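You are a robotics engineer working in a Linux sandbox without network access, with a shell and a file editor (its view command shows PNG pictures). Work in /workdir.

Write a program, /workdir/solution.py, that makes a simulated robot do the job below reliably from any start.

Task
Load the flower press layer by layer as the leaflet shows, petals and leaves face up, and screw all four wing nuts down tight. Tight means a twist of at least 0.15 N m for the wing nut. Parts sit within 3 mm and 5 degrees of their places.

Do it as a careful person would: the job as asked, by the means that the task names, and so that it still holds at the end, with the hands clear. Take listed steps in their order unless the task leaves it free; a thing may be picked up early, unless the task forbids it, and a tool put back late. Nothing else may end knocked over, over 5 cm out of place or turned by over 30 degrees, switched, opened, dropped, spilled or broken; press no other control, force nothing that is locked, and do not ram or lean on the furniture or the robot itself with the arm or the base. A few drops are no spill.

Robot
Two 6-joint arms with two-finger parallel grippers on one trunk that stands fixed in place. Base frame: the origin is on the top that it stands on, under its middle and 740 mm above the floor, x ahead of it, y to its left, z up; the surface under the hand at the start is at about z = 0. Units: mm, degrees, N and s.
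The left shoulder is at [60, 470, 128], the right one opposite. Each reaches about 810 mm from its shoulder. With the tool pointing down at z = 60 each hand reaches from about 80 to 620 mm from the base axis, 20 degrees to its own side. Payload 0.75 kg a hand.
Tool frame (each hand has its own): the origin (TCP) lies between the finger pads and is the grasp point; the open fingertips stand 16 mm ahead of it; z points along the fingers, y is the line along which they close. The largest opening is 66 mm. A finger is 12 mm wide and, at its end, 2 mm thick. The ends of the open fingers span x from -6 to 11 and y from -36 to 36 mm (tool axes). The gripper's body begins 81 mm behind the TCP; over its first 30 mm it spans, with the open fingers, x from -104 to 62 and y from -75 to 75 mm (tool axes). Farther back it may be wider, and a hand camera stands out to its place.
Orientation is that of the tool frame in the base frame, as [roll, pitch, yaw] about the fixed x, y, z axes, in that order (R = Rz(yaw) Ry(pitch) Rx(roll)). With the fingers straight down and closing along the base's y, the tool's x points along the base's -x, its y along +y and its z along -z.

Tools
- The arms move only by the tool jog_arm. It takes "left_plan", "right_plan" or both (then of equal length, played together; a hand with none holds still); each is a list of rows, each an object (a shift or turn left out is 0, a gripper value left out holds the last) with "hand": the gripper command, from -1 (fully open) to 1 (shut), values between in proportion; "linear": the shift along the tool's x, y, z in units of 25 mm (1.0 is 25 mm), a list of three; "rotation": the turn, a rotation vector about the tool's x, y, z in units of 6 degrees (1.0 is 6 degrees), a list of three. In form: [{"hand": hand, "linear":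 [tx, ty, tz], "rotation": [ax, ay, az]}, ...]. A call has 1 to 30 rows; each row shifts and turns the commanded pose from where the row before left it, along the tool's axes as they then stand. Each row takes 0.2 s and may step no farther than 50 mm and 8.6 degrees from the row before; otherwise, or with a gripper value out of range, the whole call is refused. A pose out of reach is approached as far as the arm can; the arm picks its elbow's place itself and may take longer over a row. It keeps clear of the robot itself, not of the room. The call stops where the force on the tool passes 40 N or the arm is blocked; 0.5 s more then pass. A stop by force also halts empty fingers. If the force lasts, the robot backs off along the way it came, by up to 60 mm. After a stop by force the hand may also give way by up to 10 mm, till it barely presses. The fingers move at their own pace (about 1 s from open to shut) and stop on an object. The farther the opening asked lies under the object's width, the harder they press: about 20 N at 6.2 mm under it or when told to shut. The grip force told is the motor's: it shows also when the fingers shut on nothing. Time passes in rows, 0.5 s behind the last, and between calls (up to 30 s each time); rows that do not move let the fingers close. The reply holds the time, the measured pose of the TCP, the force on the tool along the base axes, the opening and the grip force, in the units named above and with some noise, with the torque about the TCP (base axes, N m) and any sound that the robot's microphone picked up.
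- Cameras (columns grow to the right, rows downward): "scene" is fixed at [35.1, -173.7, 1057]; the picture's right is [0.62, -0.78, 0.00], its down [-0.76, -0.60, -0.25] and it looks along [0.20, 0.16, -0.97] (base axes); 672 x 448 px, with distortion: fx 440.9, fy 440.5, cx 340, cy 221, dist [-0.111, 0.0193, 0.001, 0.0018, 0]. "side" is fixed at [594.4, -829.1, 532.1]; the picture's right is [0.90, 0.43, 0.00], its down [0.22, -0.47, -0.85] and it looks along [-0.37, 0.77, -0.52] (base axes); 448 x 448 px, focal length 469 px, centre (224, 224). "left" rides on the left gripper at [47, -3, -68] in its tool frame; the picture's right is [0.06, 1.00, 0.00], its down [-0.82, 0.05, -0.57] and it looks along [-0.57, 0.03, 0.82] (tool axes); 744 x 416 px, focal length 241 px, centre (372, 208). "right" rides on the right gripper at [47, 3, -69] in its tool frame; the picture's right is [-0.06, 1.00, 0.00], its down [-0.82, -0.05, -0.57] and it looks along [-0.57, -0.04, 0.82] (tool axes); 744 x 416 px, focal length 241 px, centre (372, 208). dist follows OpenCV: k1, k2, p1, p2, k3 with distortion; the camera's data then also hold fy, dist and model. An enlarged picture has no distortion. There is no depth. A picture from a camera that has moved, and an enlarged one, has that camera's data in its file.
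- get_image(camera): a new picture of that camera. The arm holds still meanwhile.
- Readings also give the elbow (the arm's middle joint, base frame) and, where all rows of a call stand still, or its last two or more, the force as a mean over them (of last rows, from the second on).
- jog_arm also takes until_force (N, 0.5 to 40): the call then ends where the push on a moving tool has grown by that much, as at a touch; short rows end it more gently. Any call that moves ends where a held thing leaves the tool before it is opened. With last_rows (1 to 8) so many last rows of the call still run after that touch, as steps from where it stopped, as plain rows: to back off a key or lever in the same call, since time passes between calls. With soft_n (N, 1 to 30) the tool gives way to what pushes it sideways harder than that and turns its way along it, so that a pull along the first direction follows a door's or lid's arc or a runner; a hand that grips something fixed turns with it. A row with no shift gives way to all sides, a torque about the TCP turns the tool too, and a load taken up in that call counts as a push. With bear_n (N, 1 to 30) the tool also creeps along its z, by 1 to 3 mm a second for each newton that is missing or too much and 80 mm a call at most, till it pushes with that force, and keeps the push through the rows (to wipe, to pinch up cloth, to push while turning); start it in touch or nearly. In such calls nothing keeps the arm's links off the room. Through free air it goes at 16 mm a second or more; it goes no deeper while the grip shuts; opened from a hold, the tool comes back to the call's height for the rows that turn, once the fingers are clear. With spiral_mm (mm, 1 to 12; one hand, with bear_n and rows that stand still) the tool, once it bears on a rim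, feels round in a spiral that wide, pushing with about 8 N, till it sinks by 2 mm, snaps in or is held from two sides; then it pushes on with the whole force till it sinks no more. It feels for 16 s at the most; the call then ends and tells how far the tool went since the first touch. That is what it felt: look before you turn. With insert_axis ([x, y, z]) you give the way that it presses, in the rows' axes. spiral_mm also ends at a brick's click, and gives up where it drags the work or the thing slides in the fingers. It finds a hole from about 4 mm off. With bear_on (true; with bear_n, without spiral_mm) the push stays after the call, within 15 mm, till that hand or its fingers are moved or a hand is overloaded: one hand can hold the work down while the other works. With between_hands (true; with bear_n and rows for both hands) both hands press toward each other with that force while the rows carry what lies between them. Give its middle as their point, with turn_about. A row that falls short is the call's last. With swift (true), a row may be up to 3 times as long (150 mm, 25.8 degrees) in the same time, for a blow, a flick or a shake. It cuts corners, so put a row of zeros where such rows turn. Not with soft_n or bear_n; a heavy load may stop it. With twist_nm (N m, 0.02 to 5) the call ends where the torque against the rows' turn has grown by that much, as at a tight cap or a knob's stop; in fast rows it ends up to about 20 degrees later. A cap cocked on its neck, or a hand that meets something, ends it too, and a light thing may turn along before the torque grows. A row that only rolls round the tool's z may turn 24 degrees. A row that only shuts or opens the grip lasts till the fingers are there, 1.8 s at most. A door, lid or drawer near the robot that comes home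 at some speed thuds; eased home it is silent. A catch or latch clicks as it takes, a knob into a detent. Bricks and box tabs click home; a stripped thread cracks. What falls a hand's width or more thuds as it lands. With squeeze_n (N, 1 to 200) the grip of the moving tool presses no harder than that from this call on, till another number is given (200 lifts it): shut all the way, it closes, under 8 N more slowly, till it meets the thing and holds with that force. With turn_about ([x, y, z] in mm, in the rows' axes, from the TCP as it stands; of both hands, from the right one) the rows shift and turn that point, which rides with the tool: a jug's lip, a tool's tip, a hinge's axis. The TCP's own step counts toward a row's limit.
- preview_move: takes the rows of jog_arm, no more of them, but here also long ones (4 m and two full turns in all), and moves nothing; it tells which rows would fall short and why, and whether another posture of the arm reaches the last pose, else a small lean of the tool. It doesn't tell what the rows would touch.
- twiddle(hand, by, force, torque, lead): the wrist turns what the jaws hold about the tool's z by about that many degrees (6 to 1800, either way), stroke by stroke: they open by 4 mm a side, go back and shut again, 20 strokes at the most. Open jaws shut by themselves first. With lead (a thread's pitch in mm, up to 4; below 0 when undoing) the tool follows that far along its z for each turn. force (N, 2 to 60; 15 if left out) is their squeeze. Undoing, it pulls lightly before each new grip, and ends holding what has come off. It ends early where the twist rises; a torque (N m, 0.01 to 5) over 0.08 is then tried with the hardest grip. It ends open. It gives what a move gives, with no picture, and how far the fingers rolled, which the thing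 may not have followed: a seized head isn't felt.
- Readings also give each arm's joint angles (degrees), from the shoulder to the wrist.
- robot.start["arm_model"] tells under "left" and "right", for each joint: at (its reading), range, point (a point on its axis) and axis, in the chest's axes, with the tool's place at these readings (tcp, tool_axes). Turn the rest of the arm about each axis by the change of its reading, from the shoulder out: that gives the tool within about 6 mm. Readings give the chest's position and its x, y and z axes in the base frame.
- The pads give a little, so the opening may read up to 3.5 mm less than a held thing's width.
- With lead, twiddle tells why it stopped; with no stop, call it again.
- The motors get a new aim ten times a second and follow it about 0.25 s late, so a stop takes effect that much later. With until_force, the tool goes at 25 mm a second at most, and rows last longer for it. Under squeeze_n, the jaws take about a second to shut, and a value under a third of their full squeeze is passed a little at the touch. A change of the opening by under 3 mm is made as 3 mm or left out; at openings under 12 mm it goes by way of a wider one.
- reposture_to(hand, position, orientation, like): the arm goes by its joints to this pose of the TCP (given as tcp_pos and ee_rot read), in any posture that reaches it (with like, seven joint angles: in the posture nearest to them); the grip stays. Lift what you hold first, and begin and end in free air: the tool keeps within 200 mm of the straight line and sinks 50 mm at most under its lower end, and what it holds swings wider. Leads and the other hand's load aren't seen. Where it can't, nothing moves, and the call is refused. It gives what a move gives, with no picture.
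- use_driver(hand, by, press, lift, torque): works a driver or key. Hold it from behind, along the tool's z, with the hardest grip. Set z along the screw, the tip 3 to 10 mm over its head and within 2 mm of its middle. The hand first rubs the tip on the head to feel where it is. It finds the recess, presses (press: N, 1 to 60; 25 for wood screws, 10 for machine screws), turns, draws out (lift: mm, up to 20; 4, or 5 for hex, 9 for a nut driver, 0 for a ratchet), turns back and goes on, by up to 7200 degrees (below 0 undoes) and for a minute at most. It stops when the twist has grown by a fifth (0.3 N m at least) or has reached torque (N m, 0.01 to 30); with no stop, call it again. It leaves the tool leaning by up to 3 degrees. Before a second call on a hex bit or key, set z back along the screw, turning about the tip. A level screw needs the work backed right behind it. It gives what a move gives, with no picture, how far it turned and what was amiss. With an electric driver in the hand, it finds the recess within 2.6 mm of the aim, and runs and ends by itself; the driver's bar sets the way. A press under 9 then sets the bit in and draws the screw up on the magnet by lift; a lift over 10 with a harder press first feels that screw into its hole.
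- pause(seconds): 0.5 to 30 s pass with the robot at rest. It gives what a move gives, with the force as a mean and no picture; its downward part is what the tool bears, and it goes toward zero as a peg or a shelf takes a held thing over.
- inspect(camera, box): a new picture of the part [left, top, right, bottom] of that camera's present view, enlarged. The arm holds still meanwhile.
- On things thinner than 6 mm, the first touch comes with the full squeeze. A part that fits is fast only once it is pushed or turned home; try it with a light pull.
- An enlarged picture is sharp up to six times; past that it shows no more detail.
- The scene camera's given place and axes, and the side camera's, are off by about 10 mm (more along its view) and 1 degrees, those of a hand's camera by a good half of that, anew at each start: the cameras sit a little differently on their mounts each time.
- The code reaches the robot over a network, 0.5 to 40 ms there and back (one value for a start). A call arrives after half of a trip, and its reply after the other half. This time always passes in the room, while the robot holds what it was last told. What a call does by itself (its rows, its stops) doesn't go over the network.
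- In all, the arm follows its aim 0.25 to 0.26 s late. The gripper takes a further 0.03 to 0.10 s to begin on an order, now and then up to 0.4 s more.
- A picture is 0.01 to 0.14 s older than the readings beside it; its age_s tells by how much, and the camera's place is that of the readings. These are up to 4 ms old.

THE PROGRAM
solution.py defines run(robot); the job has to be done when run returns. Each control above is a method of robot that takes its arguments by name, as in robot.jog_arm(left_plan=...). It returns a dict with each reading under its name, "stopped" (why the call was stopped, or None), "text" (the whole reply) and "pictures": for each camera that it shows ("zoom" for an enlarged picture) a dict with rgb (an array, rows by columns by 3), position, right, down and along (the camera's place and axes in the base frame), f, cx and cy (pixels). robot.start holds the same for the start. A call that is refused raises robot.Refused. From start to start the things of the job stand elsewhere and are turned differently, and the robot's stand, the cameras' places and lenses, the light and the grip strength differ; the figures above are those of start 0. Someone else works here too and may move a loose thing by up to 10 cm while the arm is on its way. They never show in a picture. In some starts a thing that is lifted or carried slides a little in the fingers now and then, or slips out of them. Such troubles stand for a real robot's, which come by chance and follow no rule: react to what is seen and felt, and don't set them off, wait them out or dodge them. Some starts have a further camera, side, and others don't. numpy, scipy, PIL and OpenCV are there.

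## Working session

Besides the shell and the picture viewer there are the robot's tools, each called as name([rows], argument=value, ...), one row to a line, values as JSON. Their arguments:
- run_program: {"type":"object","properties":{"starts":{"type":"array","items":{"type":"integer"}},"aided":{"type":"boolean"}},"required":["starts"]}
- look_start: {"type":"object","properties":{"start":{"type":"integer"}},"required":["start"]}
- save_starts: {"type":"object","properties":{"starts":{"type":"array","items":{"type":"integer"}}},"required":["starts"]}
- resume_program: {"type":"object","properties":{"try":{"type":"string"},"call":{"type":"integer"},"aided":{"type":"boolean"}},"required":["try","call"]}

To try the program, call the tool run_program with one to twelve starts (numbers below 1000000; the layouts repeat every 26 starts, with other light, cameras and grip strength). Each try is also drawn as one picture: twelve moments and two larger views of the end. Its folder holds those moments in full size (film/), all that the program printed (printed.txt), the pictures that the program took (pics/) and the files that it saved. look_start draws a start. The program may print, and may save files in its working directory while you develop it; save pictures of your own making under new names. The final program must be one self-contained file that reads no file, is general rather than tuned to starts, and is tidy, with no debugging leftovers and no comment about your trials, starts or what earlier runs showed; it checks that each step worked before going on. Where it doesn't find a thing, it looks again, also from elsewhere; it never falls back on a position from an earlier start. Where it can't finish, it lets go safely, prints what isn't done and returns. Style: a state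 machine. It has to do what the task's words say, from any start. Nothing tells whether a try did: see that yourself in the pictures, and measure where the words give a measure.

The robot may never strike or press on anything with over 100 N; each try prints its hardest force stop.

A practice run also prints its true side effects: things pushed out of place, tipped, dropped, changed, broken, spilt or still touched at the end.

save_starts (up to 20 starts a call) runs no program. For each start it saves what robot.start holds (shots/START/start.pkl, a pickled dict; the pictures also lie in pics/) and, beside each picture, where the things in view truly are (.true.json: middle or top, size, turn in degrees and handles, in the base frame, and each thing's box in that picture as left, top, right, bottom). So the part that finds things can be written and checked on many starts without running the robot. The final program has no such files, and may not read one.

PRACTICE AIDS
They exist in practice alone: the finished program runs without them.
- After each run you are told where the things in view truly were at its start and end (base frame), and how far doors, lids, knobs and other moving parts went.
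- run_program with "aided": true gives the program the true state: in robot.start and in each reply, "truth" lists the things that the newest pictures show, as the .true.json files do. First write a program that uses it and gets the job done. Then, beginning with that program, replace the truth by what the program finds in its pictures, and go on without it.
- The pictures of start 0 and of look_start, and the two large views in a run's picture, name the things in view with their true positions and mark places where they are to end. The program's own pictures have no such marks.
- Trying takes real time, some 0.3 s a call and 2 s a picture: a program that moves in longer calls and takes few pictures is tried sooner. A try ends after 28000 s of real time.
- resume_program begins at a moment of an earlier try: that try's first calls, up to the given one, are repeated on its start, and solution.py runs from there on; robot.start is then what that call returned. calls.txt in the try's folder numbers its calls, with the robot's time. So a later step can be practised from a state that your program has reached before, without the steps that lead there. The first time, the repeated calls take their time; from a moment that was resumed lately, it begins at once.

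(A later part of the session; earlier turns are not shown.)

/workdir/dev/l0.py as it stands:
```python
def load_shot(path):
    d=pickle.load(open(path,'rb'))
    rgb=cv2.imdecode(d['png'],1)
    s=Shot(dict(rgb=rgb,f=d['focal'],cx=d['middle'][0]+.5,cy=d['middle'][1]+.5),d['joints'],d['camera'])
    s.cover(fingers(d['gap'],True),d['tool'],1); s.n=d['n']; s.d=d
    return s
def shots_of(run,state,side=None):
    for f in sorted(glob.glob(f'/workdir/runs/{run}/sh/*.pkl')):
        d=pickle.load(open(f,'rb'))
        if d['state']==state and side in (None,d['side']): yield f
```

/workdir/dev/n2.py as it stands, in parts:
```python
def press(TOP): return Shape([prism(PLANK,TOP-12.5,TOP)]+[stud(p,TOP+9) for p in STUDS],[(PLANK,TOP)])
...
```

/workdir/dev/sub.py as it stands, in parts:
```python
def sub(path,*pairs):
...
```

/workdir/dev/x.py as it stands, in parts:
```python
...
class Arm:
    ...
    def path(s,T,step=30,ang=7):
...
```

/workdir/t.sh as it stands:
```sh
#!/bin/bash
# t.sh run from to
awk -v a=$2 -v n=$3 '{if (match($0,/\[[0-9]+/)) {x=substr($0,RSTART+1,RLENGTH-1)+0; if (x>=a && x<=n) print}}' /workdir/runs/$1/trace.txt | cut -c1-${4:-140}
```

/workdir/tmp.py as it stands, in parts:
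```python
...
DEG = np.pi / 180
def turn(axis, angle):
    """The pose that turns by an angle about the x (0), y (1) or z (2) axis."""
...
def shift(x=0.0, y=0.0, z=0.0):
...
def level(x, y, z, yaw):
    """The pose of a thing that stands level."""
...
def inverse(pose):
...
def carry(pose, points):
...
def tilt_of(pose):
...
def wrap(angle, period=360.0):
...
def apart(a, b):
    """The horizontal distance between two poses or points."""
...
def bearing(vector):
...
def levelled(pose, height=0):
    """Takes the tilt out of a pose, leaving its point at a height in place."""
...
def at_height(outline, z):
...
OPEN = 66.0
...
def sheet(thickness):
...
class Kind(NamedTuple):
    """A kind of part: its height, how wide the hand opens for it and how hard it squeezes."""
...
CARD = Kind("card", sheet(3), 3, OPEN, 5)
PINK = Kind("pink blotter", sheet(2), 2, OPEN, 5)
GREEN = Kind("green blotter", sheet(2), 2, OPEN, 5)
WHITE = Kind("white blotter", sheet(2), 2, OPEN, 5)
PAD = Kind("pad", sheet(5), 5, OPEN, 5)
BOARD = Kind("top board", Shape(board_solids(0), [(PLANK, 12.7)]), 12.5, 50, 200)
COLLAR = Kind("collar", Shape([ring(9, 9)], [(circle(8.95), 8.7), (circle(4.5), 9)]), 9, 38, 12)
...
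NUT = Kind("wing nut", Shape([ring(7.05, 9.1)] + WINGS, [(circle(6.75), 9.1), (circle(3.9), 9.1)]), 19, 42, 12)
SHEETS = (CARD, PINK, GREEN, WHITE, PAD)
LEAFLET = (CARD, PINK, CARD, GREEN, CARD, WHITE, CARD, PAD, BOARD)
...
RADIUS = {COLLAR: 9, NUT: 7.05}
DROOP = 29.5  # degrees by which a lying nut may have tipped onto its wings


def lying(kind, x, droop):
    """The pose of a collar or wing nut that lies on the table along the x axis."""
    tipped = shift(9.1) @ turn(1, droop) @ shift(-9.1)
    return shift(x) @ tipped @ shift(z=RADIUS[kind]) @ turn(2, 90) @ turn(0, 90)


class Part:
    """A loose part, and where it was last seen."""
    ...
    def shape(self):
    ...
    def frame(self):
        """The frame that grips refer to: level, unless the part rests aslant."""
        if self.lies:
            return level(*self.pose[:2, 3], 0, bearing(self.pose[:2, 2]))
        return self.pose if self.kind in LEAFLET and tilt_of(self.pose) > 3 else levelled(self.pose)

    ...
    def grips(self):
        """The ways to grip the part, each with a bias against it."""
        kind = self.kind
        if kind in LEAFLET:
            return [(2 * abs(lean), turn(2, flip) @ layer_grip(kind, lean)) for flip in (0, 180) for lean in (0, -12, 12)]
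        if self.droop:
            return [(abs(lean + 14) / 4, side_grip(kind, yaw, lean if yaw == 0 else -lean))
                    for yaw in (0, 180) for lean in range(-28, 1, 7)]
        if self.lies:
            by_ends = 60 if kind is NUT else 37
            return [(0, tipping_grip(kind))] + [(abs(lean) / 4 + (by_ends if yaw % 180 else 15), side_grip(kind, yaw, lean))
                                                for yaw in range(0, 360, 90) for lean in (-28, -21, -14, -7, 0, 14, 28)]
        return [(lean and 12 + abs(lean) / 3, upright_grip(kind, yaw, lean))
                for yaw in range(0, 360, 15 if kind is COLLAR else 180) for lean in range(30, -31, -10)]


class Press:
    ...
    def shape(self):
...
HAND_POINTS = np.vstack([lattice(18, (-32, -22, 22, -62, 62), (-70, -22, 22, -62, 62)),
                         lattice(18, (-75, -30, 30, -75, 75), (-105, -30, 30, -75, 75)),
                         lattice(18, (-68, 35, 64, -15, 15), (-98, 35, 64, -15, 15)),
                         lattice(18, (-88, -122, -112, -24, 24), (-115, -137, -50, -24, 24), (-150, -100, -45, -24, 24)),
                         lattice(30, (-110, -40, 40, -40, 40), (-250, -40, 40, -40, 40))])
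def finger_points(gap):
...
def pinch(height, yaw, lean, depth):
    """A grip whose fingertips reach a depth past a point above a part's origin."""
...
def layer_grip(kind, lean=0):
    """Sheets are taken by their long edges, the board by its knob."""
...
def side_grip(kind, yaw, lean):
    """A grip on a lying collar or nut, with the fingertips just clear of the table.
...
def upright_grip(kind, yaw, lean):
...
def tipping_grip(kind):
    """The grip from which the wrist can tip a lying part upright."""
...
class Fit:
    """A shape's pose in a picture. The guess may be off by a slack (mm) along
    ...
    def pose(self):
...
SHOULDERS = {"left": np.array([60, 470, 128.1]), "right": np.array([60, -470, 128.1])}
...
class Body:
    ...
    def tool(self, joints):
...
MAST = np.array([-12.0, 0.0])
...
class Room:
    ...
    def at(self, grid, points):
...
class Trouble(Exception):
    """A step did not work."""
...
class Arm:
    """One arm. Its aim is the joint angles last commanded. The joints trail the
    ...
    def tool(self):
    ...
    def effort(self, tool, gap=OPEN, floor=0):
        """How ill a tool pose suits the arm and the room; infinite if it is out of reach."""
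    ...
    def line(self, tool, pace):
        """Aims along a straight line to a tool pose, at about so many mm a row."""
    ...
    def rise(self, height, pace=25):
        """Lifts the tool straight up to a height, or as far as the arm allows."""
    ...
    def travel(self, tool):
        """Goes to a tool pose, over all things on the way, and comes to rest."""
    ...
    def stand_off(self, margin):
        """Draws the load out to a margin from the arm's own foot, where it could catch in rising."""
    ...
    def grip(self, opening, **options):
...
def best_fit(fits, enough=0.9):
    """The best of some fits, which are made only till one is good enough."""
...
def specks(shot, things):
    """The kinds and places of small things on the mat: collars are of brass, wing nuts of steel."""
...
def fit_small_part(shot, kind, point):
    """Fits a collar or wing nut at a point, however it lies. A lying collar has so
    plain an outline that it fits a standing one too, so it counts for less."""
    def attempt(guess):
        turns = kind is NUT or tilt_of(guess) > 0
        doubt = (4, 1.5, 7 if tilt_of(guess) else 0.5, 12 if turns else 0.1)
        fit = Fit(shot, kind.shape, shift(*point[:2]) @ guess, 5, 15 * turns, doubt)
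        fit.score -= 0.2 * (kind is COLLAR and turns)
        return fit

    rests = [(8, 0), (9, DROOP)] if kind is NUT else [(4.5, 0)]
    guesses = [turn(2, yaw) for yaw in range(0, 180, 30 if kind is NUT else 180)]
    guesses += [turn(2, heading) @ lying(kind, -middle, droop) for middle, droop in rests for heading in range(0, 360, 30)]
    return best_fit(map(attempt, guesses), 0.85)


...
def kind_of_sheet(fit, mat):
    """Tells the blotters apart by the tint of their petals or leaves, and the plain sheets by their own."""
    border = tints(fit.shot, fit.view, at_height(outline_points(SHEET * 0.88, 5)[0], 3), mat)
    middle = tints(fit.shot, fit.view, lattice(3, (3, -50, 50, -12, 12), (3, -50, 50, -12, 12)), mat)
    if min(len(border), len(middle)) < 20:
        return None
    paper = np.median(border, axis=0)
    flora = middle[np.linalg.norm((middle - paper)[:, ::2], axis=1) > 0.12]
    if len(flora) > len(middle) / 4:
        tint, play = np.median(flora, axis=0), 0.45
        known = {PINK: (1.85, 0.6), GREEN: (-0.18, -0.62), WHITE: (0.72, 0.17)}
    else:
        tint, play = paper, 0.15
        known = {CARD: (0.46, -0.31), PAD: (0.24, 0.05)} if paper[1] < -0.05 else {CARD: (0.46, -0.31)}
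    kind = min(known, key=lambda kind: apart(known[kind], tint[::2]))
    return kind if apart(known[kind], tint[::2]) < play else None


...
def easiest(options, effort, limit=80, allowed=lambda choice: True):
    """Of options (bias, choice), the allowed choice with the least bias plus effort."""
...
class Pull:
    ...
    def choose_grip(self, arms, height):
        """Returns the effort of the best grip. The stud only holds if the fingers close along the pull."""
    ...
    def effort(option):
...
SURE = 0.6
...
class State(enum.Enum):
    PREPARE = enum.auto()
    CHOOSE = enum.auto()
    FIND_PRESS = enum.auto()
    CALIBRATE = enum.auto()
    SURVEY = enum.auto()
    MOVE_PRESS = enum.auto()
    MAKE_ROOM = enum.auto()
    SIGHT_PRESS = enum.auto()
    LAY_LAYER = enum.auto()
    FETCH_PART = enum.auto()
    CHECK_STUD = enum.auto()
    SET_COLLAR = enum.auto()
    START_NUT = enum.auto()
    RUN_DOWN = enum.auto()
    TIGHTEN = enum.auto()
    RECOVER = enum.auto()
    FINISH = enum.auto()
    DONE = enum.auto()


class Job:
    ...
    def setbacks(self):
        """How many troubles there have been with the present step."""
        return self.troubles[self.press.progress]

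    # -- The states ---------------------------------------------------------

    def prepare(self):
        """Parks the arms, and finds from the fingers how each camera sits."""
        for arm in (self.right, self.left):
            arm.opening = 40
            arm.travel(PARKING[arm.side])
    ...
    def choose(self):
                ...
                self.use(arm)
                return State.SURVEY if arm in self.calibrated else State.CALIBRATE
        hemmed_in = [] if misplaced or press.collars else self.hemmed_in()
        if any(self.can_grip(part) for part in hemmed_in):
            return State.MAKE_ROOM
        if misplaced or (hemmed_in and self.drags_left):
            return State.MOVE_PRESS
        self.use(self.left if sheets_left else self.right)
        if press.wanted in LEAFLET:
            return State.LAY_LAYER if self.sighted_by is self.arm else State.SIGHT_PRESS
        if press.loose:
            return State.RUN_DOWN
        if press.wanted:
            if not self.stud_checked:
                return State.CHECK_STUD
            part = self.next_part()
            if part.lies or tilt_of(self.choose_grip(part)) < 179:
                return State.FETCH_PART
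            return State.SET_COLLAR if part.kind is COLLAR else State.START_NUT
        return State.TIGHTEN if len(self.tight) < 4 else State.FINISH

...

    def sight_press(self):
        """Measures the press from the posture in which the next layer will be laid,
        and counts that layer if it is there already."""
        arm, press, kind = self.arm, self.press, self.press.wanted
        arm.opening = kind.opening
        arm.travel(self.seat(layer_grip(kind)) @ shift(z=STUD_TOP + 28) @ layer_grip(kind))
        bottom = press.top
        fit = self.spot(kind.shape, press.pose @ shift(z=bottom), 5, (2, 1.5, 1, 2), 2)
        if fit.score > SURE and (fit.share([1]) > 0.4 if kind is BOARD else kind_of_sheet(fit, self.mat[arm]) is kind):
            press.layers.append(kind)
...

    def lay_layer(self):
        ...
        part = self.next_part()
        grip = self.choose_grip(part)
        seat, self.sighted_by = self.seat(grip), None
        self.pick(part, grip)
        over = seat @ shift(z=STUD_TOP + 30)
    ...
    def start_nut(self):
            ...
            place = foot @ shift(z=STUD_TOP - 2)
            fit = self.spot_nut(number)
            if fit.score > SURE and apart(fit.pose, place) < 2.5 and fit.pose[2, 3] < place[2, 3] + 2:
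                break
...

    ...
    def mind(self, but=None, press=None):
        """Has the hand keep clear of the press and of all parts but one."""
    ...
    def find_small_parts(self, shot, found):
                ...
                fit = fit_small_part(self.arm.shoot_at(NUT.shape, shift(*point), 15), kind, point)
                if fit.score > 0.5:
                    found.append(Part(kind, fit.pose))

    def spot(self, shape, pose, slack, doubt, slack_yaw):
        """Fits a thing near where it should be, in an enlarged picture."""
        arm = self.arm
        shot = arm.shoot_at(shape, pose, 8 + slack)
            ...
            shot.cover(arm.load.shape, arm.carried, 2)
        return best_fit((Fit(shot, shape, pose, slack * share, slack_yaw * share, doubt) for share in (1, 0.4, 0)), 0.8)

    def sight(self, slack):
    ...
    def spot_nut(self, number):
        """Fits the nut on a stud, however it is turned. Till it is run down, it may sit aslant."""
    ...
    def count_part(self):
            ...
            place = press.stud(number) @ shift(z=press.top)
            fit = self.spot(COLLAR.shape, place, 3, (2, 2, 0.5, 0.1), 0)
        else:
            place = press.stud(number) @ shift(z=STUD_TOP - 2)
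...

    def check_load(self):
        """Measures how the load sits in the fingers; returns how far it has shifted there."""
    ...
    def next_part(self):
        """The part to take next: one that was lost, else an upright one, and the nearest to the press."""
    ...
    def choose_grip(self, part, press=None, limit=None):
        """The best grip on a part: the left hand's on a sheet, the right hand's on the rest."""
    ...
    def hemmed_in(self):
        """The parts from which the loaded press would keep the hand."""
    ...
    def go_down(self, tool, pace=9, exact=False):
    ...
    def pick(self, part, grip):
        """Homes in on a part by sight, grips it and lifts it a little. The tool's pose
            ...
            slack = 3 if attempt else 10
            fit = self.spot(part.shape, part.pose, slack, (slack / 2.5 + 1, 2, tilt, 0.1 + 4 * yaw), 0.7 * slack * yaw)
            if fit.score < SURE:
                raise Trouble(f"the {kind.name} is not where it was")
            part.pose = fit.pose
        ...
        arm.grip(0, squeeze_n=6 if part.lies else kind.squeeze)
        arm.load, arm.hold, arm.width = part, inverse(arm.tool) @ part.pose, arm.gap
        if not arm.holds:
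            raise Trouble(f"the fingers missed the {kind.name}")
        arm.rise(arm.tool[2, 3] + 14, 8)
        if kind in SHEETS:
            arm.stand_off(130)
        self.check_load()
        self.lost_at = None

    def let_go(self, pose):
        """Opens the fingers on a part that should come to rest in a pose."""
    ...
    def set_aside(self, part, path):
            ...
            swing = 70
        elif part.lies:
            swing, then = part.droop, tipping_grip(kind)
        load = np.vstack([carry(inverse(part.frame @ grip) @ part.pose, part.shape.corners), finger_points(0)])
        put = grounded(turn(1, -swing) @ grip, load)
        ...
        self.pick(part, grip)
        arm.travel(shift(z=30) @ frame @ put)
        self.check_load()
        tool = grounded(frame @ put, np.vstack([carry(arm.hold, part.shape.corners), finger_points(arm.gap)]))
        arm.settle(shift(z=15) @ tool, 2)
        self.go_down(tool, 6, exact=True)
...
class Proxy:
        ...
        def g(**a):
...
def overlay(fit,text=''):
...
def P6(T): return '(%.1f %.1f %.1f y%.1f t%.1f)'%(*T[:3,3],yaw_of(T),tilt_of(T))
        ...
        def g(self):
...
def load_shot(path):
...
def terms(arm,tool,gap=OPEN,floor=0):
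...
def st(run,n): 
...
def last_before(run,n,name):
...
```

```bash
cd /workdir; python3 - <<'E'
import sys; sys.path.insert(0,'dev')
from sub import *
sub('b_things.py',
'''DROOP = 29.5  # degrees by which a lying nut may have tipped onto its wings


def lying(kind, x, droop):
    """The pose of a collar or wing nut that lies on the table along the x axis."""
    tipped = shift(9.1) @ turn(1, droop) @ shift(-9.1)
    return shift(x) @ tipped @ shift(z=RADIUS[kind]) @ turn(2, 90) @ turn(0, 90)
''',
'''DROOP = 29.5  # degrees by which a lying nut may have tipped onto both wings
ROLLS = (0, 20, -20)  # and by which it may have rolled onto one


def lying(kind, x, droop, roll):
    """The pose of a collar or wing nut that lies on the table along the x axis."""
    tipped = shift(9.1) @ turn(1, droop) @ shift(-9.1)
    return shift(x) @ tipped @ shift(z=RADIUS[kind]) @ turn(2, 90) @ turn(0, 90) @ turn(2, roll)
''',
'''        """The ways to grip the part, each with a bias against it."""
        kind = self.kind
        if kind in LEAFLET:
            return [(2 * abs(lean), turn(2, flip) @ layer_grip(kind, lean)) for flip in (0, 180) for lean in (0, -12, 12)]
        if self.droop:
            return [(abs(lean + 14) / 4, side_grip(kind, yaw, lean if yaw == 0 else -lean))
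                    for yaw in (0, 180) for lean in range(-28, 1, 7)]
        if self.lies:
            by_ends = 60 if kind is NUT else 37
            return [(0, tipping_grip(kind))] + [(abs(lean) / 4 + (by_ends if yaw % 180 else 15), side_grip(kind, yaw, lean))
                                                for yaw in range(0, 360, 90) for lean in (-28, -21, -14, -7, 0, 14, 28)]
        return [(lean and 12 + abs(lean) / 3, upright_grip(kind, yaw, lean))
                for yaw in range(0, 360, 15 if kind is COLLAR else 180) for lean in range(30, -31, -10)]
''',
'''        """The ways to grip the part, each with a bias against it. The last resort is to grip it askew."""
        kind, leans = self.kind, (-28, -21, -14, -7, 0, 14, 28)
        if kind in LEAFLET:
            return [(2 * abs(lean), turn(2, flip) @ layer_grip(kind, lean))
                    for flip in (0, 180) for lean in (0, -12, 12)]
        if self.droop:
            grips = [(abs(lean + 14) / 4, side_grip(kind, yaw, lean if yaw == 0 else -lean))
                     for yaw in (0, 180) for lean in range(-28, 1, 7)]
        elif self.lies:
            by_ends = 60 if kind is NUT else 37
            grips = [(abs(lean) / 4 + (by_ends if yaw % 180 else 15), side_grip(kind, yaw, lean))
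                     for yaw in range(0, 360, 90) for lean in leans] + [(0, tipping_grip(kind))]
        else:
            grips = [(lean and 12 + abs(lean) / 3, upright_grip(kind, yaw, lean))
                     for yaw in range(0, 360, 15 if kind is COLLAR else 180) for lean in range(30, -31, -10)]
        return grips + [(62 + abs(lean) / 7, shift(-4.5 * (not self.lies)) @ side_grip(kind, yaw, lean))
                        for yaw in range(10, 360, 15) for lean in leans]

    def turns_in(self, grip):
        """Whether a grip is askew, so that the closing fingers turn the part in some way."""
        return (self.lies or self.kind is NUT) and abs(wrap(bearing(grip[:2, 1]), 90)) > 3
''')
sub('f_find.py',
'''    rests = [(8, 0), (9, DROOP)] if kind is NUT else [(4.5, 0)]
''','''    rests = [(-9, DROOP, 0)] + [(-8, 0, roll) for roll in ROLLS] if kind is NUT else [(-4.5, 0, 0)]
''',
'''[turn(2, heading) @ lying(kind, -middle, droop) for middle, droop in rests for heading in range(0, 360, 30)]''',
'''[turn(2, heading) @ lying(kind, *rest) for rest in rests for heading in range(0, 360, 30)]''')
sub('h_job.py',
'''            if part.lies or tilt_of(self.choose_grip(part)) < 179:
''','''            grip = self.choose_grip(part)
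            if part.lies or part.turns_in(grip) or tilt_of(grip) < 179:
''',
'''    def spot(self, shape, pose, slack, doubt, slack_yaw):
        """Fits a thing near where it should be, in an enlarged picture."""
''','''    def spot(self, shape, pose, slack, doubt, slack_yaw, rolls=(0,)):
        """Fits a thing near where it should be, in an enlarged picture."""
''',
'''        return best_fit((Fit(shot, shape, pose, slack * share, slack_yaw * share, doubt) for share in (1, 0.4, 0)), 0.8)
''','''        return best_fit((Fit(shot, shape, pose @ turn(2, roll), slack * share, slack_yaw * share, doubt)
                         for roll in rolls for share in (1, 0.4, 0)), 0.85 if len(rolls) > 1 else 0.8)
''',
'''            fit = self.spot(COLLAR.shape, place, 3, (2, 2, 0.5, 0.1), 0)
''','''            fit, enough = self.spot(COLLAR.shape, place, 3, (2, 2, 0.5, 0.1), 0), SURE
''',
'''            fit = self.spot_nut(number)
        if fit.score < SURE or apart(fit.pose, place) > 3 or''','''            fit, enough = self.spot_nut(number), 0.73
        if fit.score < enough or apart(fit.pose, place) > 3 or''',
'''            fit = self.spot(part.shape, part.pose, slack, (slack / 2.5 + 1, 2, tilt, 0.1 + 4 * yaw), 0.7 * slack * yaw)
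''','''            doubt = (slack / 2.5 + 1, 2, tilt, 0.1 + 4 * yaw)
            fit = self.spot(part.shape, part.pose, slack, doubt, 0.7 * slack * yaw, ROLLS[:1 + 2 * part.lies])
''',
'''        arm.load, arm.hold, arm.width = part, inverse(arm.tool) @ part.pose, arm.gap
        if not arm.holds:
''','''        arm.load, arm.hold, arm.width = part, inverse(arm.tool) @ part.pose, arm.gap
        if not arm.holds:
''',
'''            arm.stand_off(130)
        self.check_load()
''','''            arm.stand_off(130)
        if not part.turns_in(grip):
            self.check_load()
''',
'''        elif part.lies:
            swing, then = part.droop, tipping_grip(kind)
''','''        elif part.lies:
            swing, then = 0 if part.turns_in(grip) else part.droop, tipping_grip(kind)
''',
'''        arm.travel(shift(z=30) @ frame @ put)
        self.check_load()
''','''        arm.travel(shift(z=30) @ frame @ put)
        if not part.turns_in(grip):
            self.check_load()
''')
E
./mk.sh; cat > dev/t2.py <<'E'
Arm.permits=lambda s,t:True
for n in (1208,1225,1237,1259,1294):
    s=load_shot(f'/workdir/runs/055_start19/sh/{n:04d}.pkl'); t=time.time(); f=fit_small_part(s,NUT,np.array([187,-110,6])); print(n,'%.2f'%f.score,P6(f.pose),'roll %.0f'%(np.arcsin(f.pose[2,0])/DEG),'%.1fs'%(time.time()-t))
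for run,n in (('055_start4',823),('055_start12',1036)):
    job=st(run,n); arm=job.right; part=job.next_part(); job.mind(part)
    L=sorted([(b+arm.effort(part.frame@g,45),bearing(g[:2,0]),180-tilt_of(g),part.turns_in(g),np.hypot(*(carry(part.frame@g,np.vstack([HAND_POINTS,finger_points(45)]))[:,:2]-MAST).T).min()) for b,g in part.grips])
    print(run); [print('  cost %.0f yaw %.0f lean %.0f askew %d minr %.0f'%l) for l in L[:16]]
E
cat solution.py dev/l0.py dev/room.py dev/t2.py > tmp.py && python3 tmp.py; ls runs/055_start4/st | tr '\n' ' ' | tail -c 400
```

```text
2275 solution.py
1208 0.35 (188.3 -113.9 10.5 y51.6 t121.0) roll -3 0.9s
1225 0.40 (184.7 -111.8 10.6 y37.7 t118.2) roll 3 0.7s
1237 0.39 (188.5 -113.8 10.6 y47.7 t118.3) roll -2 0.9s
1259 0.37 (185.5 -118.4 10.7 y150.3 t118.1) roll 0 0.9s
1294 0.50 (187.0 -106.1 10.8 y105.9 t116.2) roll -1 0.9s
055_start4
  cost 18 yaw -0 lean 14 askew 0 minr 48
  cost 41 yaw -0 lean 21 askew 0 minr 56
  cost 49 yaw -0 lean 7 askew 0 minr 42
  cost 63 yaw 70 lean 7 askew 1 minr 52
  cost 64 yaw 10 lean 14 askew 1 minr 54
  cost 64 yaw 25 lean 14 askew 1 minr 56
  cost 64 yaw 40 lean 14 askew 1 minr 55
  cost 65 yaw 160 lean 14 askew 1 minr 46
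  cost 65 yaw 25 lean 21 askew 1 minr 67
  cost 66 yaw 55 lean 7 askew 1 minr 45
  cost 66 yaw 25 lean 7 askew 1 minr 46
  cost 67 yaw -0 lean 0 askew 0 minr 37
  cost 71 yaw -5 lean 21 askew 1 minr 64
  cost 74 yaw -5 lean 0 askew 1 minr 45
  cost 75 yaw -20 lean 14 askew 1 minr 54
  cost 75 yaw -110 lean 14 askew 1 minr 37
055_start12
  cost 29 yaw -0 lean 21 askew 0 minr 53
  cost 42 yaw 180 lean 28 askew 0 minr 51
  cost 62 yaw -90 lean 7 askew 0 minr 54
  cost 63 yaw -95 lean 7 askew 1 minr 54
  cost 63 yaw -80 lean 7 askew 1 minr 49
  cost 64 yaw -90 lean 14 askew 0 minr 60
  cost 64 yaw -95 lean 14 askew 1 minr 62
  cost 64 yaw 85 lean 14 askew 1 minr 46
  cost 69 yaw -90 lean 0 askew 0 minr 46
  cost 74 yaw -65 lean 7 askew 1 minr 46
  cost 77 yaw -95 lean 0 askew 1 minr 44
  cost 78 yaw -5 lean 0 askew 1 minr 44
  cost 81 yaw -20 lean 0 askew 1 minr 42
  cost 82 yaw -110 lean 21 askew 1 minr 52
  cost 83 yaw -80 lean 0 askew 1 minr 43
  cost 86 yaw 90 lean 14 askew 0 minr 40
RT.pkl 0648_SET_COLLAR.pkl 0678_SET_COLLAR.pkl 0710_START_NUT.pkl 0740_RUN_DOWN.pkl 0788_FETCH_PART.pkl 0792_RECOVER.pkl 0794_FIND_PRESS.pkl 0799_SURVEY.pkl 0818_CHECK_STUD.pkl 0823_FETCH_PART.pkl 0827_RECOVER.pkl 0829_FIND_PRESS.pkl 0832_SURVEY.pkl 0851_CHECK_STUD.pkl 0854_FETCH_PART.pkl 0862_RECOVER.pkl 0864_FIND_PRESS.pkl 0867_SURVEY.pkl 0886_CHECK_STUD.pkl 0889_FETCH_PART.pkl 0897_RECOVER.pkl 
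```

```bash
cd /workdir; cat > dev/t2.py <<'E'
ims=[]
for n in (1208,1225,1237,1259,1294):
    s=load_shot(f'/workdir/runs/055_start19/sh/{n:04d}.pkl'); pt=[p for k,p in specks(s,[]) if apart(p,[185,-112])<25]
    print(n,pt); pt=pt[0] if pt else np.array([180,-112,6])
    f=fit_small_part(s,NUT,pt); print(n,'%.2f'%f.score,P6(f.pose),'roll %.0f'%(np.arcsin(f.pose[2,0])/DEG))
    fs=[Fit(s,NUT.shape,level(184.3,-116.2,0,h)@lying(NUT,0,d,r),3,10,(3,2,8,10)) for h in (153,-27) for d in (0,10,20,30) for r in range(-40,41,10)]
    f=max(fs,key=lambda f:f.score); print('    best','%.2f'%f.score,P6(f.pose),'roll %.0f'%(np.arcsin(f.pose[2,0])/DEG),'low',carry(f.pose,NUT.shape.corners)[:,2].min()); ims.append(overlay(f))
cv2.imwrite('v/a.jpg',np.hstack([ims[2][:,150:600],ims[3][:,150:600],ims[4][:,150:600]]))
E
cat solution.py dev/l0.py dev/room.py dev/t2.py > tmp.py && python3 tmp.py
```

```text
1208 [array([ 192.64, -121.36,    6.  ])]
1208 0.68 (184.3 -116.1 7.1 y59.5 t88.2) roll -20
    best 0.78 (183.9 -116.0 8.0 y59.3 t90.7) roll -16 low 0.8415643379775499
1225 [array([ 192.97, -120.95,    6.  ])]
1225 0.70 (184.2 -116.2 7.0 y62.5 t90.2) roll -6
    best 0.71 (184.2 -116.2 7.0 y62.3 t90.6) roll -7 low -0.1274030999378981
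1237 [array([ 192.49, -121.41,    6.  ])]
1237 0.63 (184.2 -116.0 7.4 y60.4 t89.2) roll -13
    best 0.71 (184.2 -116.4 7.0 y59.7 t89.2) roll -19 low -0.019787665633701934
1259 [array([ 191.87, -121.91,    6.  ])]
1259 0.60 (184.0 -116.5 7.1 y60.8 t88.3) roll -20
    best 0.68 (183.4 -116.5 8.0 y64.9 t94.8) roll -24 low -1.371201954231168
1294 []
1294 0.41 (178.3 -109.1 6.9 y58.5 t89.3) roll 21
    best 0.63 (184.5 -115.9 6.3 y59.7 t87.4) roll -20 low -0.7356863345169762
```

View /workdir/v/a.jpg

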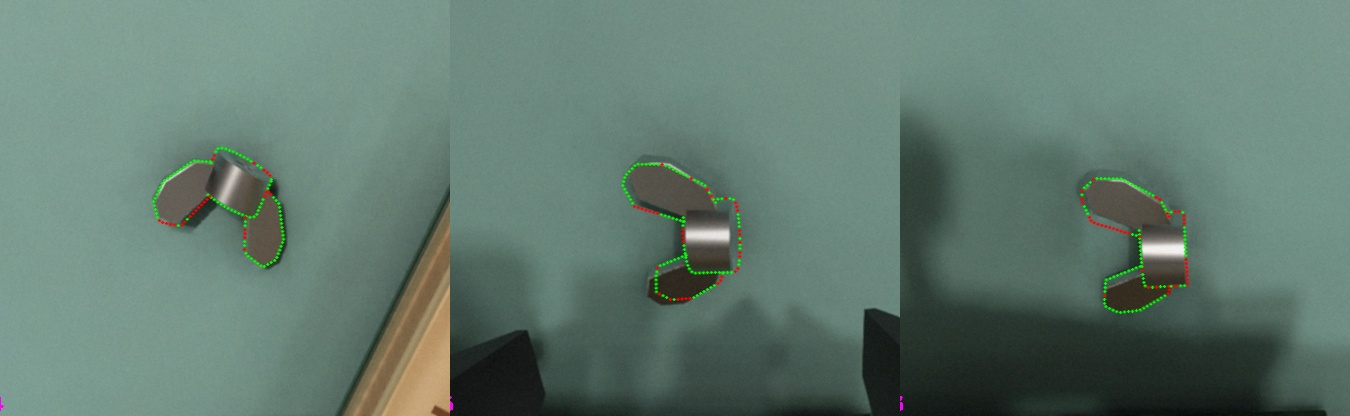

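```bash
cd /workdir; cat > dev/t2.py <<'E'
ims=[]
S=[load_shot(f'/workdir/runs/055_start19/sh/{n:04d}.pkl') for n in (1208,1237,1259,1294)]
s=S[1]; mid=np.array([0,0,10.]); res=[]
for q in Rotation.random(1500,random_state=1):
    T=np.eye(4); T[:3,:3]=q.as_matrix(); T[:3,3]=np.array([191,-120,0])-carry(T,mid)*[1,1,0]; T[2,3]-=carry(T,NUT.shape.corners)[:,2].min()
    res.append(Fit(s,NUT.shape,T,5,10,(3,1.5,12,12)))
res.sort(key=lambda f:-f.score)
for f in res[:8]: print('%.2f'%f.score,P6(f.pose),'roll %.0f'%(np.arcsin(f.pose[2,0])/DEG),'low %.1f'%carry(f.pose,NUT.shape.corners)[:,2].min(),[ '%.2f'%Fit(t,NUT.shape,f.pose,3,5,(3,2,5,5)).score for t in S])
f=res[0]
cv2.imwrite('v/a.jpg',cv2.resize(np.hstack([overlay(Fit(t,NUT.shape,f.pose,3,5,(3,2,5,5)))[90:330,260:500] for t in S[1:]]),None,fx=2,fy=2))
E
cat solution.py dev/l0.py dev/room.py dev/t2.py > tmp.py && python3 tmp.py
```

```text
0.67 (183.5 -116.1 10.8 y61.2 t89.1) roll -15 low 3.8 ['0.68', '0.64', '0.76', '0.50']
0.67 (183.2 -116.1 11.9 y59.5 t88.7) roll -22 low 4.8 ['0.65', '0.69', '0.75', '0.50']
0.66 (183.3 -116.2 11.6 y-120.5 t88.5) roll 22 low 4.5 ['0.73', '0.65', '0.75', '0.52']
0.66 (185.1 -116.3 6.5 y-119.8 t81.1) roll -6 low -0.4 ['0.55', '0.61', '0.30', '0.47']
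0.65 (183.6 -116.3 9.8 y59.5 t88.6) roll -21 low 2.8 ['0.66', '0.67', '0.70', '0.50']
0.64 (184.0 -118.0 6.6 y-113.7 t81.0) roll -2 low -0.3 ['0.56', '0.66', '0.45', '0.56']
0.64 (185.6 -116.1 6.7 y-117.3 t78.7) roll -22 low -0.2 ['0.53', '0.57', '0.41', '0.45']
0.64 (183.9 -116.1 8.6 y61.0 t89.2) roll -13 low 1.5 ['0.73', '0.63', '0.58', '0.48']
```

View /workdir/v/a.jpg

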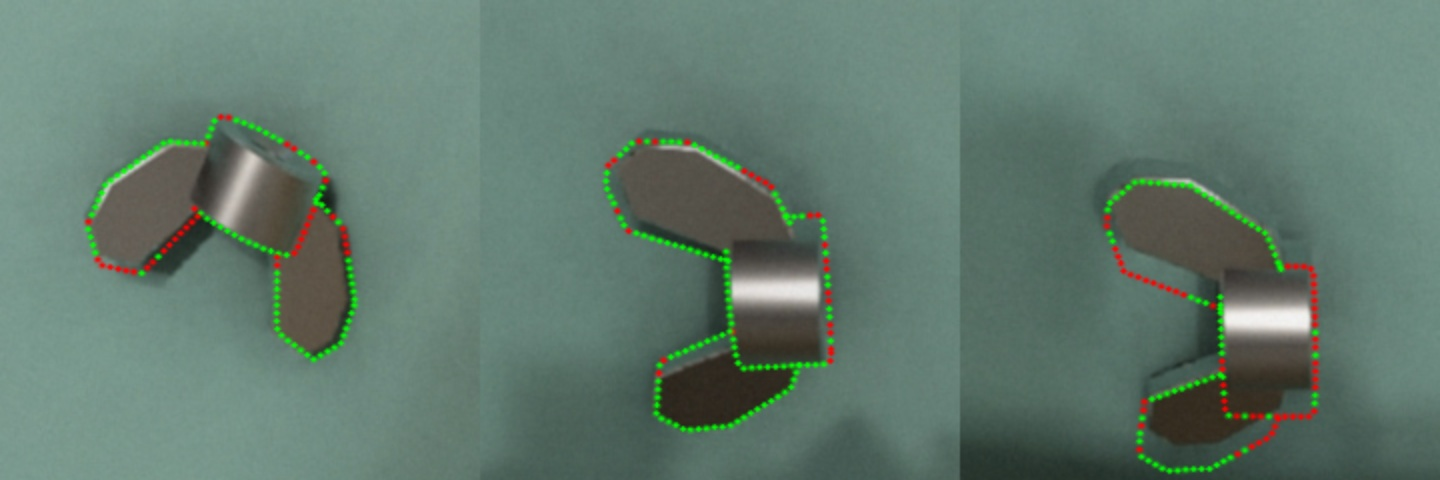

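```bash
cd /workdir; python3 - <<'E'
import sys; sys.path.insert(0,'dev')
from sub import *
sub('b_things.py',
'''PAD = Kind("pad", sheet(5), 5, OPEN, 5)
''','''UPTURNED = Kind("upturned blotter", sheet(2), 2, OPEN, 5)
PAD = Kind("pad", sheet(5), 5, OPEN, 5)
''',
'''SHEETS = (CARD, PINK, GREEN, WHITE, PAD)''','''SHEETS = (CARD, PINK, GREEN, WHITE, UPTURNED, PAD)''',
'''        return self.pose if self.kind in LEAFLET and tilt_of(self.pose) > 3 else levelled(self.pose)''',
'''        return self.pose if self.kind not in RADIUS and tilt_of(self.pose) > 3 else levelled(self.pose)''',
'''        if kind in LEAFLET:
            return [(2 * abs(lean), turn(2, flip) @ layer_grip(kind, lean))
                    for flip in (0, 180) for lean in (0, -12, 12)]
''','''        if kind not in RADIUS:
            biases = {-12: 0, 0: 24} if kind is UPTURNED else {0: 0, -12: 24, 12: 24}
            return [(bias, turn(2, flip) @ layer_grip(kind, lean)) for flip in (0, 180) for lean, bias in biases.items()]
''')
sub('f_find.py',
'''        tint, play = np.median(flora, axis=0), 0.45
        known = {PINK: (1.85, 0.6), GREEN: (-0.18, -0.62), WHITE: (0.72, 0.17)}
    else:
        tint, play = paper, 0.15
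        known = {CARD: (0.46, -0.31), PAD: (0.24, 0.05)} if paper[1] < -0.05 else {CARD: (0.46, -0.31)}
    kind = min(known, key=lambda kind: apart(known[kind], tint[::2]))
    return kind if apart(known[kind], tint[::2]) < play else None
''','''        tint, play = np.median(flora, axis=0)[::2], 0.45
        known = {(1.85, 0.6): PINK, (-0.18, -0.62): GREEN, (0.72, 0.17): WHITE}
    else:
        tint, play = paper[::2], 0.15
        known = {(0.46, -0.31): CARD, (0.48, 0.07): UPTURNED, (0.13, -0.18): UPTURNED,
                 (0.25, 0.04): PAD if paper[1] < -0.05 else UPTURNED}
    nearest = min(known, key=lambda usual: apart(usual, tint))
    return known[nearest] if apart(nearest, tint) < play else None
''')
sub('h_job.py',
'''    SIGHT_PRESS = enum.auto()
''','''    TURN_OVER = enum.auto()
    SIGHT_PRESS = enum.auto()
''',
'''        return self.troubles[self.press.progress]

''','''        return self.troubles[self.press.progress]

    @property
    def sure(self):
        """The score from which a loose part counts as seen. A shiny one may mirror the mat and never fit well."""
        return SURE - 0.05 * min(self.setbacks, 3)

''',
'''        if press.wanted in LEAFLET:
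            return State.LAY_LAYER if''','''        if press.wanted in LEAFLET:
            kinds = [part.kind for part in self.parts]
            if press.wanted in (PINK, GREEN, WHITE) and press.wanted not in kinds and UPTURNED in kinds:
                return State.TURN_OVER
            return State.LAY_LAYER if''',
'''    def sight_press(self):
''','''    def turn_over(self):
        """Stands a blotter that fell face down on its end, past upright, so that it sinks onto its back."""
        arm = self.arm
        part = next(part for part in self.parts if part.kind is UPTURNED)
        grip = self.choose_grip(part)
        put = shift(50) @ pinch(62, 0, 78, 3.5)
        others = [other.pose for other in self.parts + [self.press] if other is not part]

        def lack_of_room(place):
            spine = carry(place, at_height([(x, 0) for x in range(-75, 76, 30)], 0))
            return (max(0, 55 - self.room.at(self.room.space, spine).min())
                    + max(0, 150 - min(apart(point, pose) for point in spine for pose in others)) / 2)

        places = [level(*(shift(*SHOULDERS["left"]) @ turn(2, heading) @ shift(reach))[:2, 3], 0, yaw)
                  for reach in range(240, 481, 30) for heading in range(-96, 1, 6) for yaw in range(0, 360, 20)]
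        place = easiest([(3 * lack_of_room(place), place) for place in places],
                        lambda place: sum(arm.effort(place @ put @ shift(z=z)) for z in (0, -90)) / 2, 300)
        self.pick(part, grip)
        arm.travel(shift(z=45) @ place @ put)
        self.go_down(place @ put, 6)
        self.let_go(place)
        arm.play(arm.line(arm.goal @ shift(z=-90), 12))
        arm.rise(150)
        self.lost_at = place[:2, 3]
        self.surveyed.discard(arm)
        return State.CHOOSE

    def sight_press(self):
''',
'''                if fit.score > 0.5:
                    found.append''','''                if fit.score > min(0.5, self.sure):
                    found.append''',
'''            if fit.score < SURE:
                raise Trouble(f"the {kind.name} is not where it was")''','''            if fit.score < self.sure:
                raise Trouble(f"the {kind.name} is not where it was")''',
'''            if fit.score < SURE:
                raise Trouble(f"the {kind.name} has not stayed''','''            if fit.score < self.sure:
                raise Trouble(f"the {kind.name} has not stayed''')
E
./mk.sh; cat > dev/t2.py <<'E'
Arm.permits=lambda s,t:True
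for run,n in (('051_start10',310),('055_start20',0),('055_start14',0),('055_start4',0),('055_start18',0),('055_start19',0),('055_start8',0)):
    n=n or last_before(run,300,'LAY_LAYER'); job=st(run,n); arm=job.arm=job.left
    job.parts.append(Part(UPTURNED,level(144.6,37.2,2.6,67.2) if '051' in run else level(330,270,19,0)))
    class Stop(Exception): pass
    def fake(part,grip):
        L=sys._getframe(1).f_locals; p=L['place']; tool=p@L['put']
        print(run,P6(p),'lack',L['lack_of_room'](p),terms(arm,tool),'|',terms(arm,tool@shift(z=-90)),'low',carry(tool,HAND_POINTS)[:,2].min(),'grip lean',180-tilt_of(grip)); raise Stop
    job.pick=fake
    if '051' in run: job.mind(); print('hemmed',[p.kind.name for p in job.hemmed_in()]); job.choose_grip=lambda part:layer_grip(UPTURNED,-12)
    t=time.time()
    try: job.turn_over()
    except Stop: print(time.time()-t)
    except Trouble as e: print(run,e)
E
cat solution.py dev/l0.py dev/room.py dev/t2.py > tmp.py && python3 tmp.py
```

```text
2313 solution.py
hemmed ['upturned blotter']
051_start10 (540.0 470.0 0.0 y80.0 t0.0) lack 19.507751 strain 12 intr 0.0 crowd 0 joints [ 18.  43.  87. -72.  89. 131.] | strain 6 intr 0.0 crowd 0 joints [ 28.  44.  81. -66.  99. 128.] low 20.048035066801283 grip lean 33.99999999999997
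0.859865665435791
055_start20 (180.5 99.1 0.0 y-160.0 t0.0) lack 0.0 strain 4 intr 0.0 crowd 0 joints [  51.   36.  104.   64.   92. -142.] | strain 0 intr 0.0 crowd 0 joints [  41.   38.   94.   57.  102. -139.] low 20.048035066801283 grip lean 33.99999999999997
1.0112957954406738
055_start14 (540.0 470.0 0.0 y100.0 t0.0) lack 16.553411949426348 strain 6 intr 0.0 crowd 0 joints [ 18.  52.  69. -65. 106. 125.] | strain 39 intr 0.0 crowd 0 joints [ 26.  60.  48. -65. 117. 116.] low 20.048035066801283 grip lean 33.99999999999997
0.9772469997406006
055_start4 (342.1 81.7 0.0 y0.0 t0.0) lack 12.487158246376701 strain 34 intr 0.0 crowd 0 joints [ 71.  34. 107. -94.  70. 139.] | strain 24 intr 1.9 crowd 0 joints [ 83.  29. 112. -84.  78. 139.] low 20.048035066801283 grip lean 33.99999999999997
1.0023527145385742
055_start18 (537.4 419.8 0.0 y80.0 t0.0) lack 17.60472761973878 strain 12 intr 0.0 crowd 0 joints [ 25.  46.  82. -72.  94. 129.] | strain 7 intr 0.0 crowd 0 joints [ 34.  49.  72. -67. 104. 125.] low 20.048035066801283 grip lean 33.99999999999997
0.8628957271575928
055_start19 (537.4 419.8 0.0 y80.0 t0.0) lack 1.6268409119388423 strain 9 intr 0.0 crowd 0 joints [ 24.  46.  82. -69.  94. 131.] | strain 4 intr 0.0 crowd 0 joints [ 33.  49.  72. -64. 104. 127.] low 20.048035066801283 grip lean 33.99999999999997
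0.9387669563293457
055_start8 (189.8 70.6 0.0 y180.0 t0.0) lack 26.231445810236934 strain 1 intr 0.0 crowd 0 joints [  54.   45.   83.   57.  109. -136.] | strain 17 intr 0.0 crowd 0 joints [  47.   54.   62.   57.  121. -129.] low 20.048035066801283 grip lean 33.99999999999997
0.9051344394683838
```

```bash
cd /workdir; python3 - <<'E'
import sys; sys.path.insert(0,'dev')
from sub import *
sub('h_job.py',
'''        place = easiest([(3 * lack_of_room(place), place) for place in places],
                        lambda place: sum(arm.effort(place @ put @ shift(z=z)) for z in (0, -90)) / 2, 300)
''','''        place = easiest([(3 * lack_of_room(place), place) for place in places], effort, 300)
''',
'''        places = [level(*(shift(*SHOULDERS["left"])''','''        def effort(place):
            again = min(arm.effort(place @ turn(2, flip) @ layer_grip(UPTURNED)) for flip in (0, 180))
            return again + sum(arm.effort(place @ put @ shift(z=z)) for z in (0, -90)) / 2

        places = [level(*(shift(*SHOULDERS["left"])''')
E
./mk.sh 'STOP_AT=lambda j: j.troubles.total()>4 or len(j.press.layers)>3' 'RESUME="/workdir/runs/051_start10/st/0290_FIND_PRESS.pkl"' 'FIX=lambda j: j.troubles.update({j.press.progress:1})'
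```

```text
2319 solution.py
```

resume_program(try="051_start10", call=290, aided=true)

```text
start 10: the program ran to its end; ended at 757 s after 156 calls; force stops 0; side effects: none; picture: runs/056_start10/film.png
truly, at the start (base frame, mm): press base middle [274.0, -53.0, 37.0], turned -107.0 degrees; press card middle [210.0, 119.0, 18.0], turned -8.0 degrees; blotter middle [396.0, 187.0, 17.0], turned -8.0 degrees; press card middle [221.0, 208.0, 18.0], turned -7.0 degrees; blotter middle [418.0, 366.0, 17.0], turned -5.0 degrees; press card middle [232.0, 298.0, 18.0], turned -5.0 degrees; blotter middle [385.0, 98.0, 17.0], turned -5.0 degrees; press card middle [243.0, 387.0, 18.0], turned -8.0 degrees; press pad middle [407.0, 276.0, 19.0], turned -7.0 degrees; top board middle [443.0, -118.0, 19.0], turned -102.0 degrees; collar middle [380.0, 10.0, 5.0], turned -108.0 degrees; collar middle [353.0, -450.0, 5.0], turned -6.0 degrees; collar middle [279.0, -475.0, 5.0], turned 55.0 degrees; collar middle [202.0, -186.0, 5.0], turned 173.0 degrees; wing nut middle [341.0, -198.0, 7.0], turned 6.0 degrees; wing nut middle [92.0, -240.0, 7.0], turned 119.0 degrees
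truly, at the end (base frame, mm): press base middle [221.0, -47.0, 37.0], turned -139.0 degrees; press card middle [222.0, -48.0, 23.0], turned -139.0 degrees; blotter middle [221.0, -48.0, 26.0], turned 41.0 degrees; press card middle [219.0, -47.0, 28.0], turned -139.0 degrees; blotter middle [222.0, -47.0, 31.0], turned -138.0 degrees; press card middle [232.0, 301.0, 18.0], turned -6.0 degrees; blotter middle [383.0, 99.0, 17.0], turned -6.0 degrees; press card middle [244.0, 390.0, 18.0], turned -9.0 degrees; press pad middle [407.0, 278.0, 19.0], turned -8.0 degrees; top board middle [443.0, -118.0, 19.0], turned -102.0 degrees; collar middle [380.0, 10.0, 5.0], turned -108.0 degrees; collar middle [353.0, -450.0, 5.0], turned -6.0 degrees; collar middle [279.0, -475.0, 5.0], turned 55.0 degrees; wing nut middle [234.0, -257.0, 7.0], turned -29.0 degrees; wing nut middle [341.0, -198.0, 7.0], turned 6.0 degrees; wing nut middle [92.0, -240.0, 7.0], turned 119.0 degrees
stop at LAY_LAYER 446 757.2
calls 446 time 757.2
```

```bash
cd /workdir; ./t.sh 056_start10 290 446 200 | grep -E "==|parts|TROUBLE|check_load|sight_press" | head -40; python3 dev/m.py v/a.jpg 4 0.6 runs/056_start10/film/0[2-9]* runs/056_start10/film/1*
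```

```text
[290 497s] == FIND_PRESS left L3 C0 N0 (186.7 -62.9 -0.2 y60.7 t0.0)
[295 506s] == SURVEY left L3 C0 N0 (186.8 -62.4 0.0 y60.7 t0.0)
[311 536s] parts upturned blotter(144.9 37.1 0.8 y66.7 t0.3) card(237.9 299.9 16.3 y174.8 t0.2) white blotter(389.6 100.5 17.3 y174.8 t0.2) pad(413.2 279.8 16.3 y173.2 t0.3) card(247.2 389.5 16.2 y171
[311 536s] == MOVE_PRESS left L3 C0 N0 (186.8 -62.4 0.0 y60.7 t0.0)
    [324] check_load collar s=0.98 n=215 (205.6 -190.3 11.6 y-0.0 t0.7) 
    [328] check_load collar s=0.98 n=213 (169.3 -232.2 31.7 y-0.7 t1.4) 
[337 572s] == MOVE_PRESS right L3 C0 N0 (186.8 -62.4 0.0 y60.7 t0.0)
[357 604s] == FIND_PRESS right L3 C0 N0 (230.5 -52.0 -0.1 y48.9 t0.0)
[364 614s] == TURN_OVER left L3 C0 N0 (227.1 -44.8 0.0 y41.5 t0.0)
    [378] check_load stud s=0.99 n=362 (141.7 41.4 9.2 y66.2 t1.3) 
[386 654s] == SURVEY left L3 C0 N0 (227.1 -44.8 0.0 y41.5 t0.0)
[403 691s] parts green blotter(537.9 499.9 -2.0 y77.6 t0.3) card(237.5 303.4 15.9 y174.3 t0.1) white blotter(388.1 102.3 17.5 y174.3 t0.3) pad(413.1 281.4 16.5 y172.7 t0.4) card(248.7 392.5 16.3 y171.
[403 691s] == SIGHT_PRESS left L3 C0 N0 (227.1 -44.8 0.0 y41.5 t0.0)
    [405] sight_press green_blotter s=0.97 n=447 (225.3 -44.9 28.6 y41.4 t0.2) 
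[406 697s] == LAY_LAYER left L3 C0 N0 (226.9 -45.1 -0.3 y41.5 t0.0)
    [422] check_load green_blotter s=0.99 n=354 (531.8 500.4 5.4 y77.5 t1.5) 
    [427] check_load green_blotter s=0.99 n=351 (163.4 32.0 90.7 y-138.4 t1.0) 
    [432] check_load green_blotter s=0.99 n=351 (227.2 -44.8 97.2 y-138.4 t0.4) 
    [437] check_load green_blotter s=0.99 n=353 (227.0 -44.9 79.7 y-138.5 t0.3) 
    [439] check_load green_blotter s=0.98 n=352 (226.9 -45.1 65.1 y-138.5 t0.2) 
[442 755s] == SIGHT_PRESS left L3 C0 N0 (226.9 -45.1 -0.3 y41.5 t0.0)
    [445] sight_press green_blotter s=0.99 n=466 (228.3 -45.2 31.2 y41.8 t0.3) 
[446 757s] == LAY_LAYER left L4 C0 N0 (226.9 -44.9 0.1 y41.6 t0.0)
```

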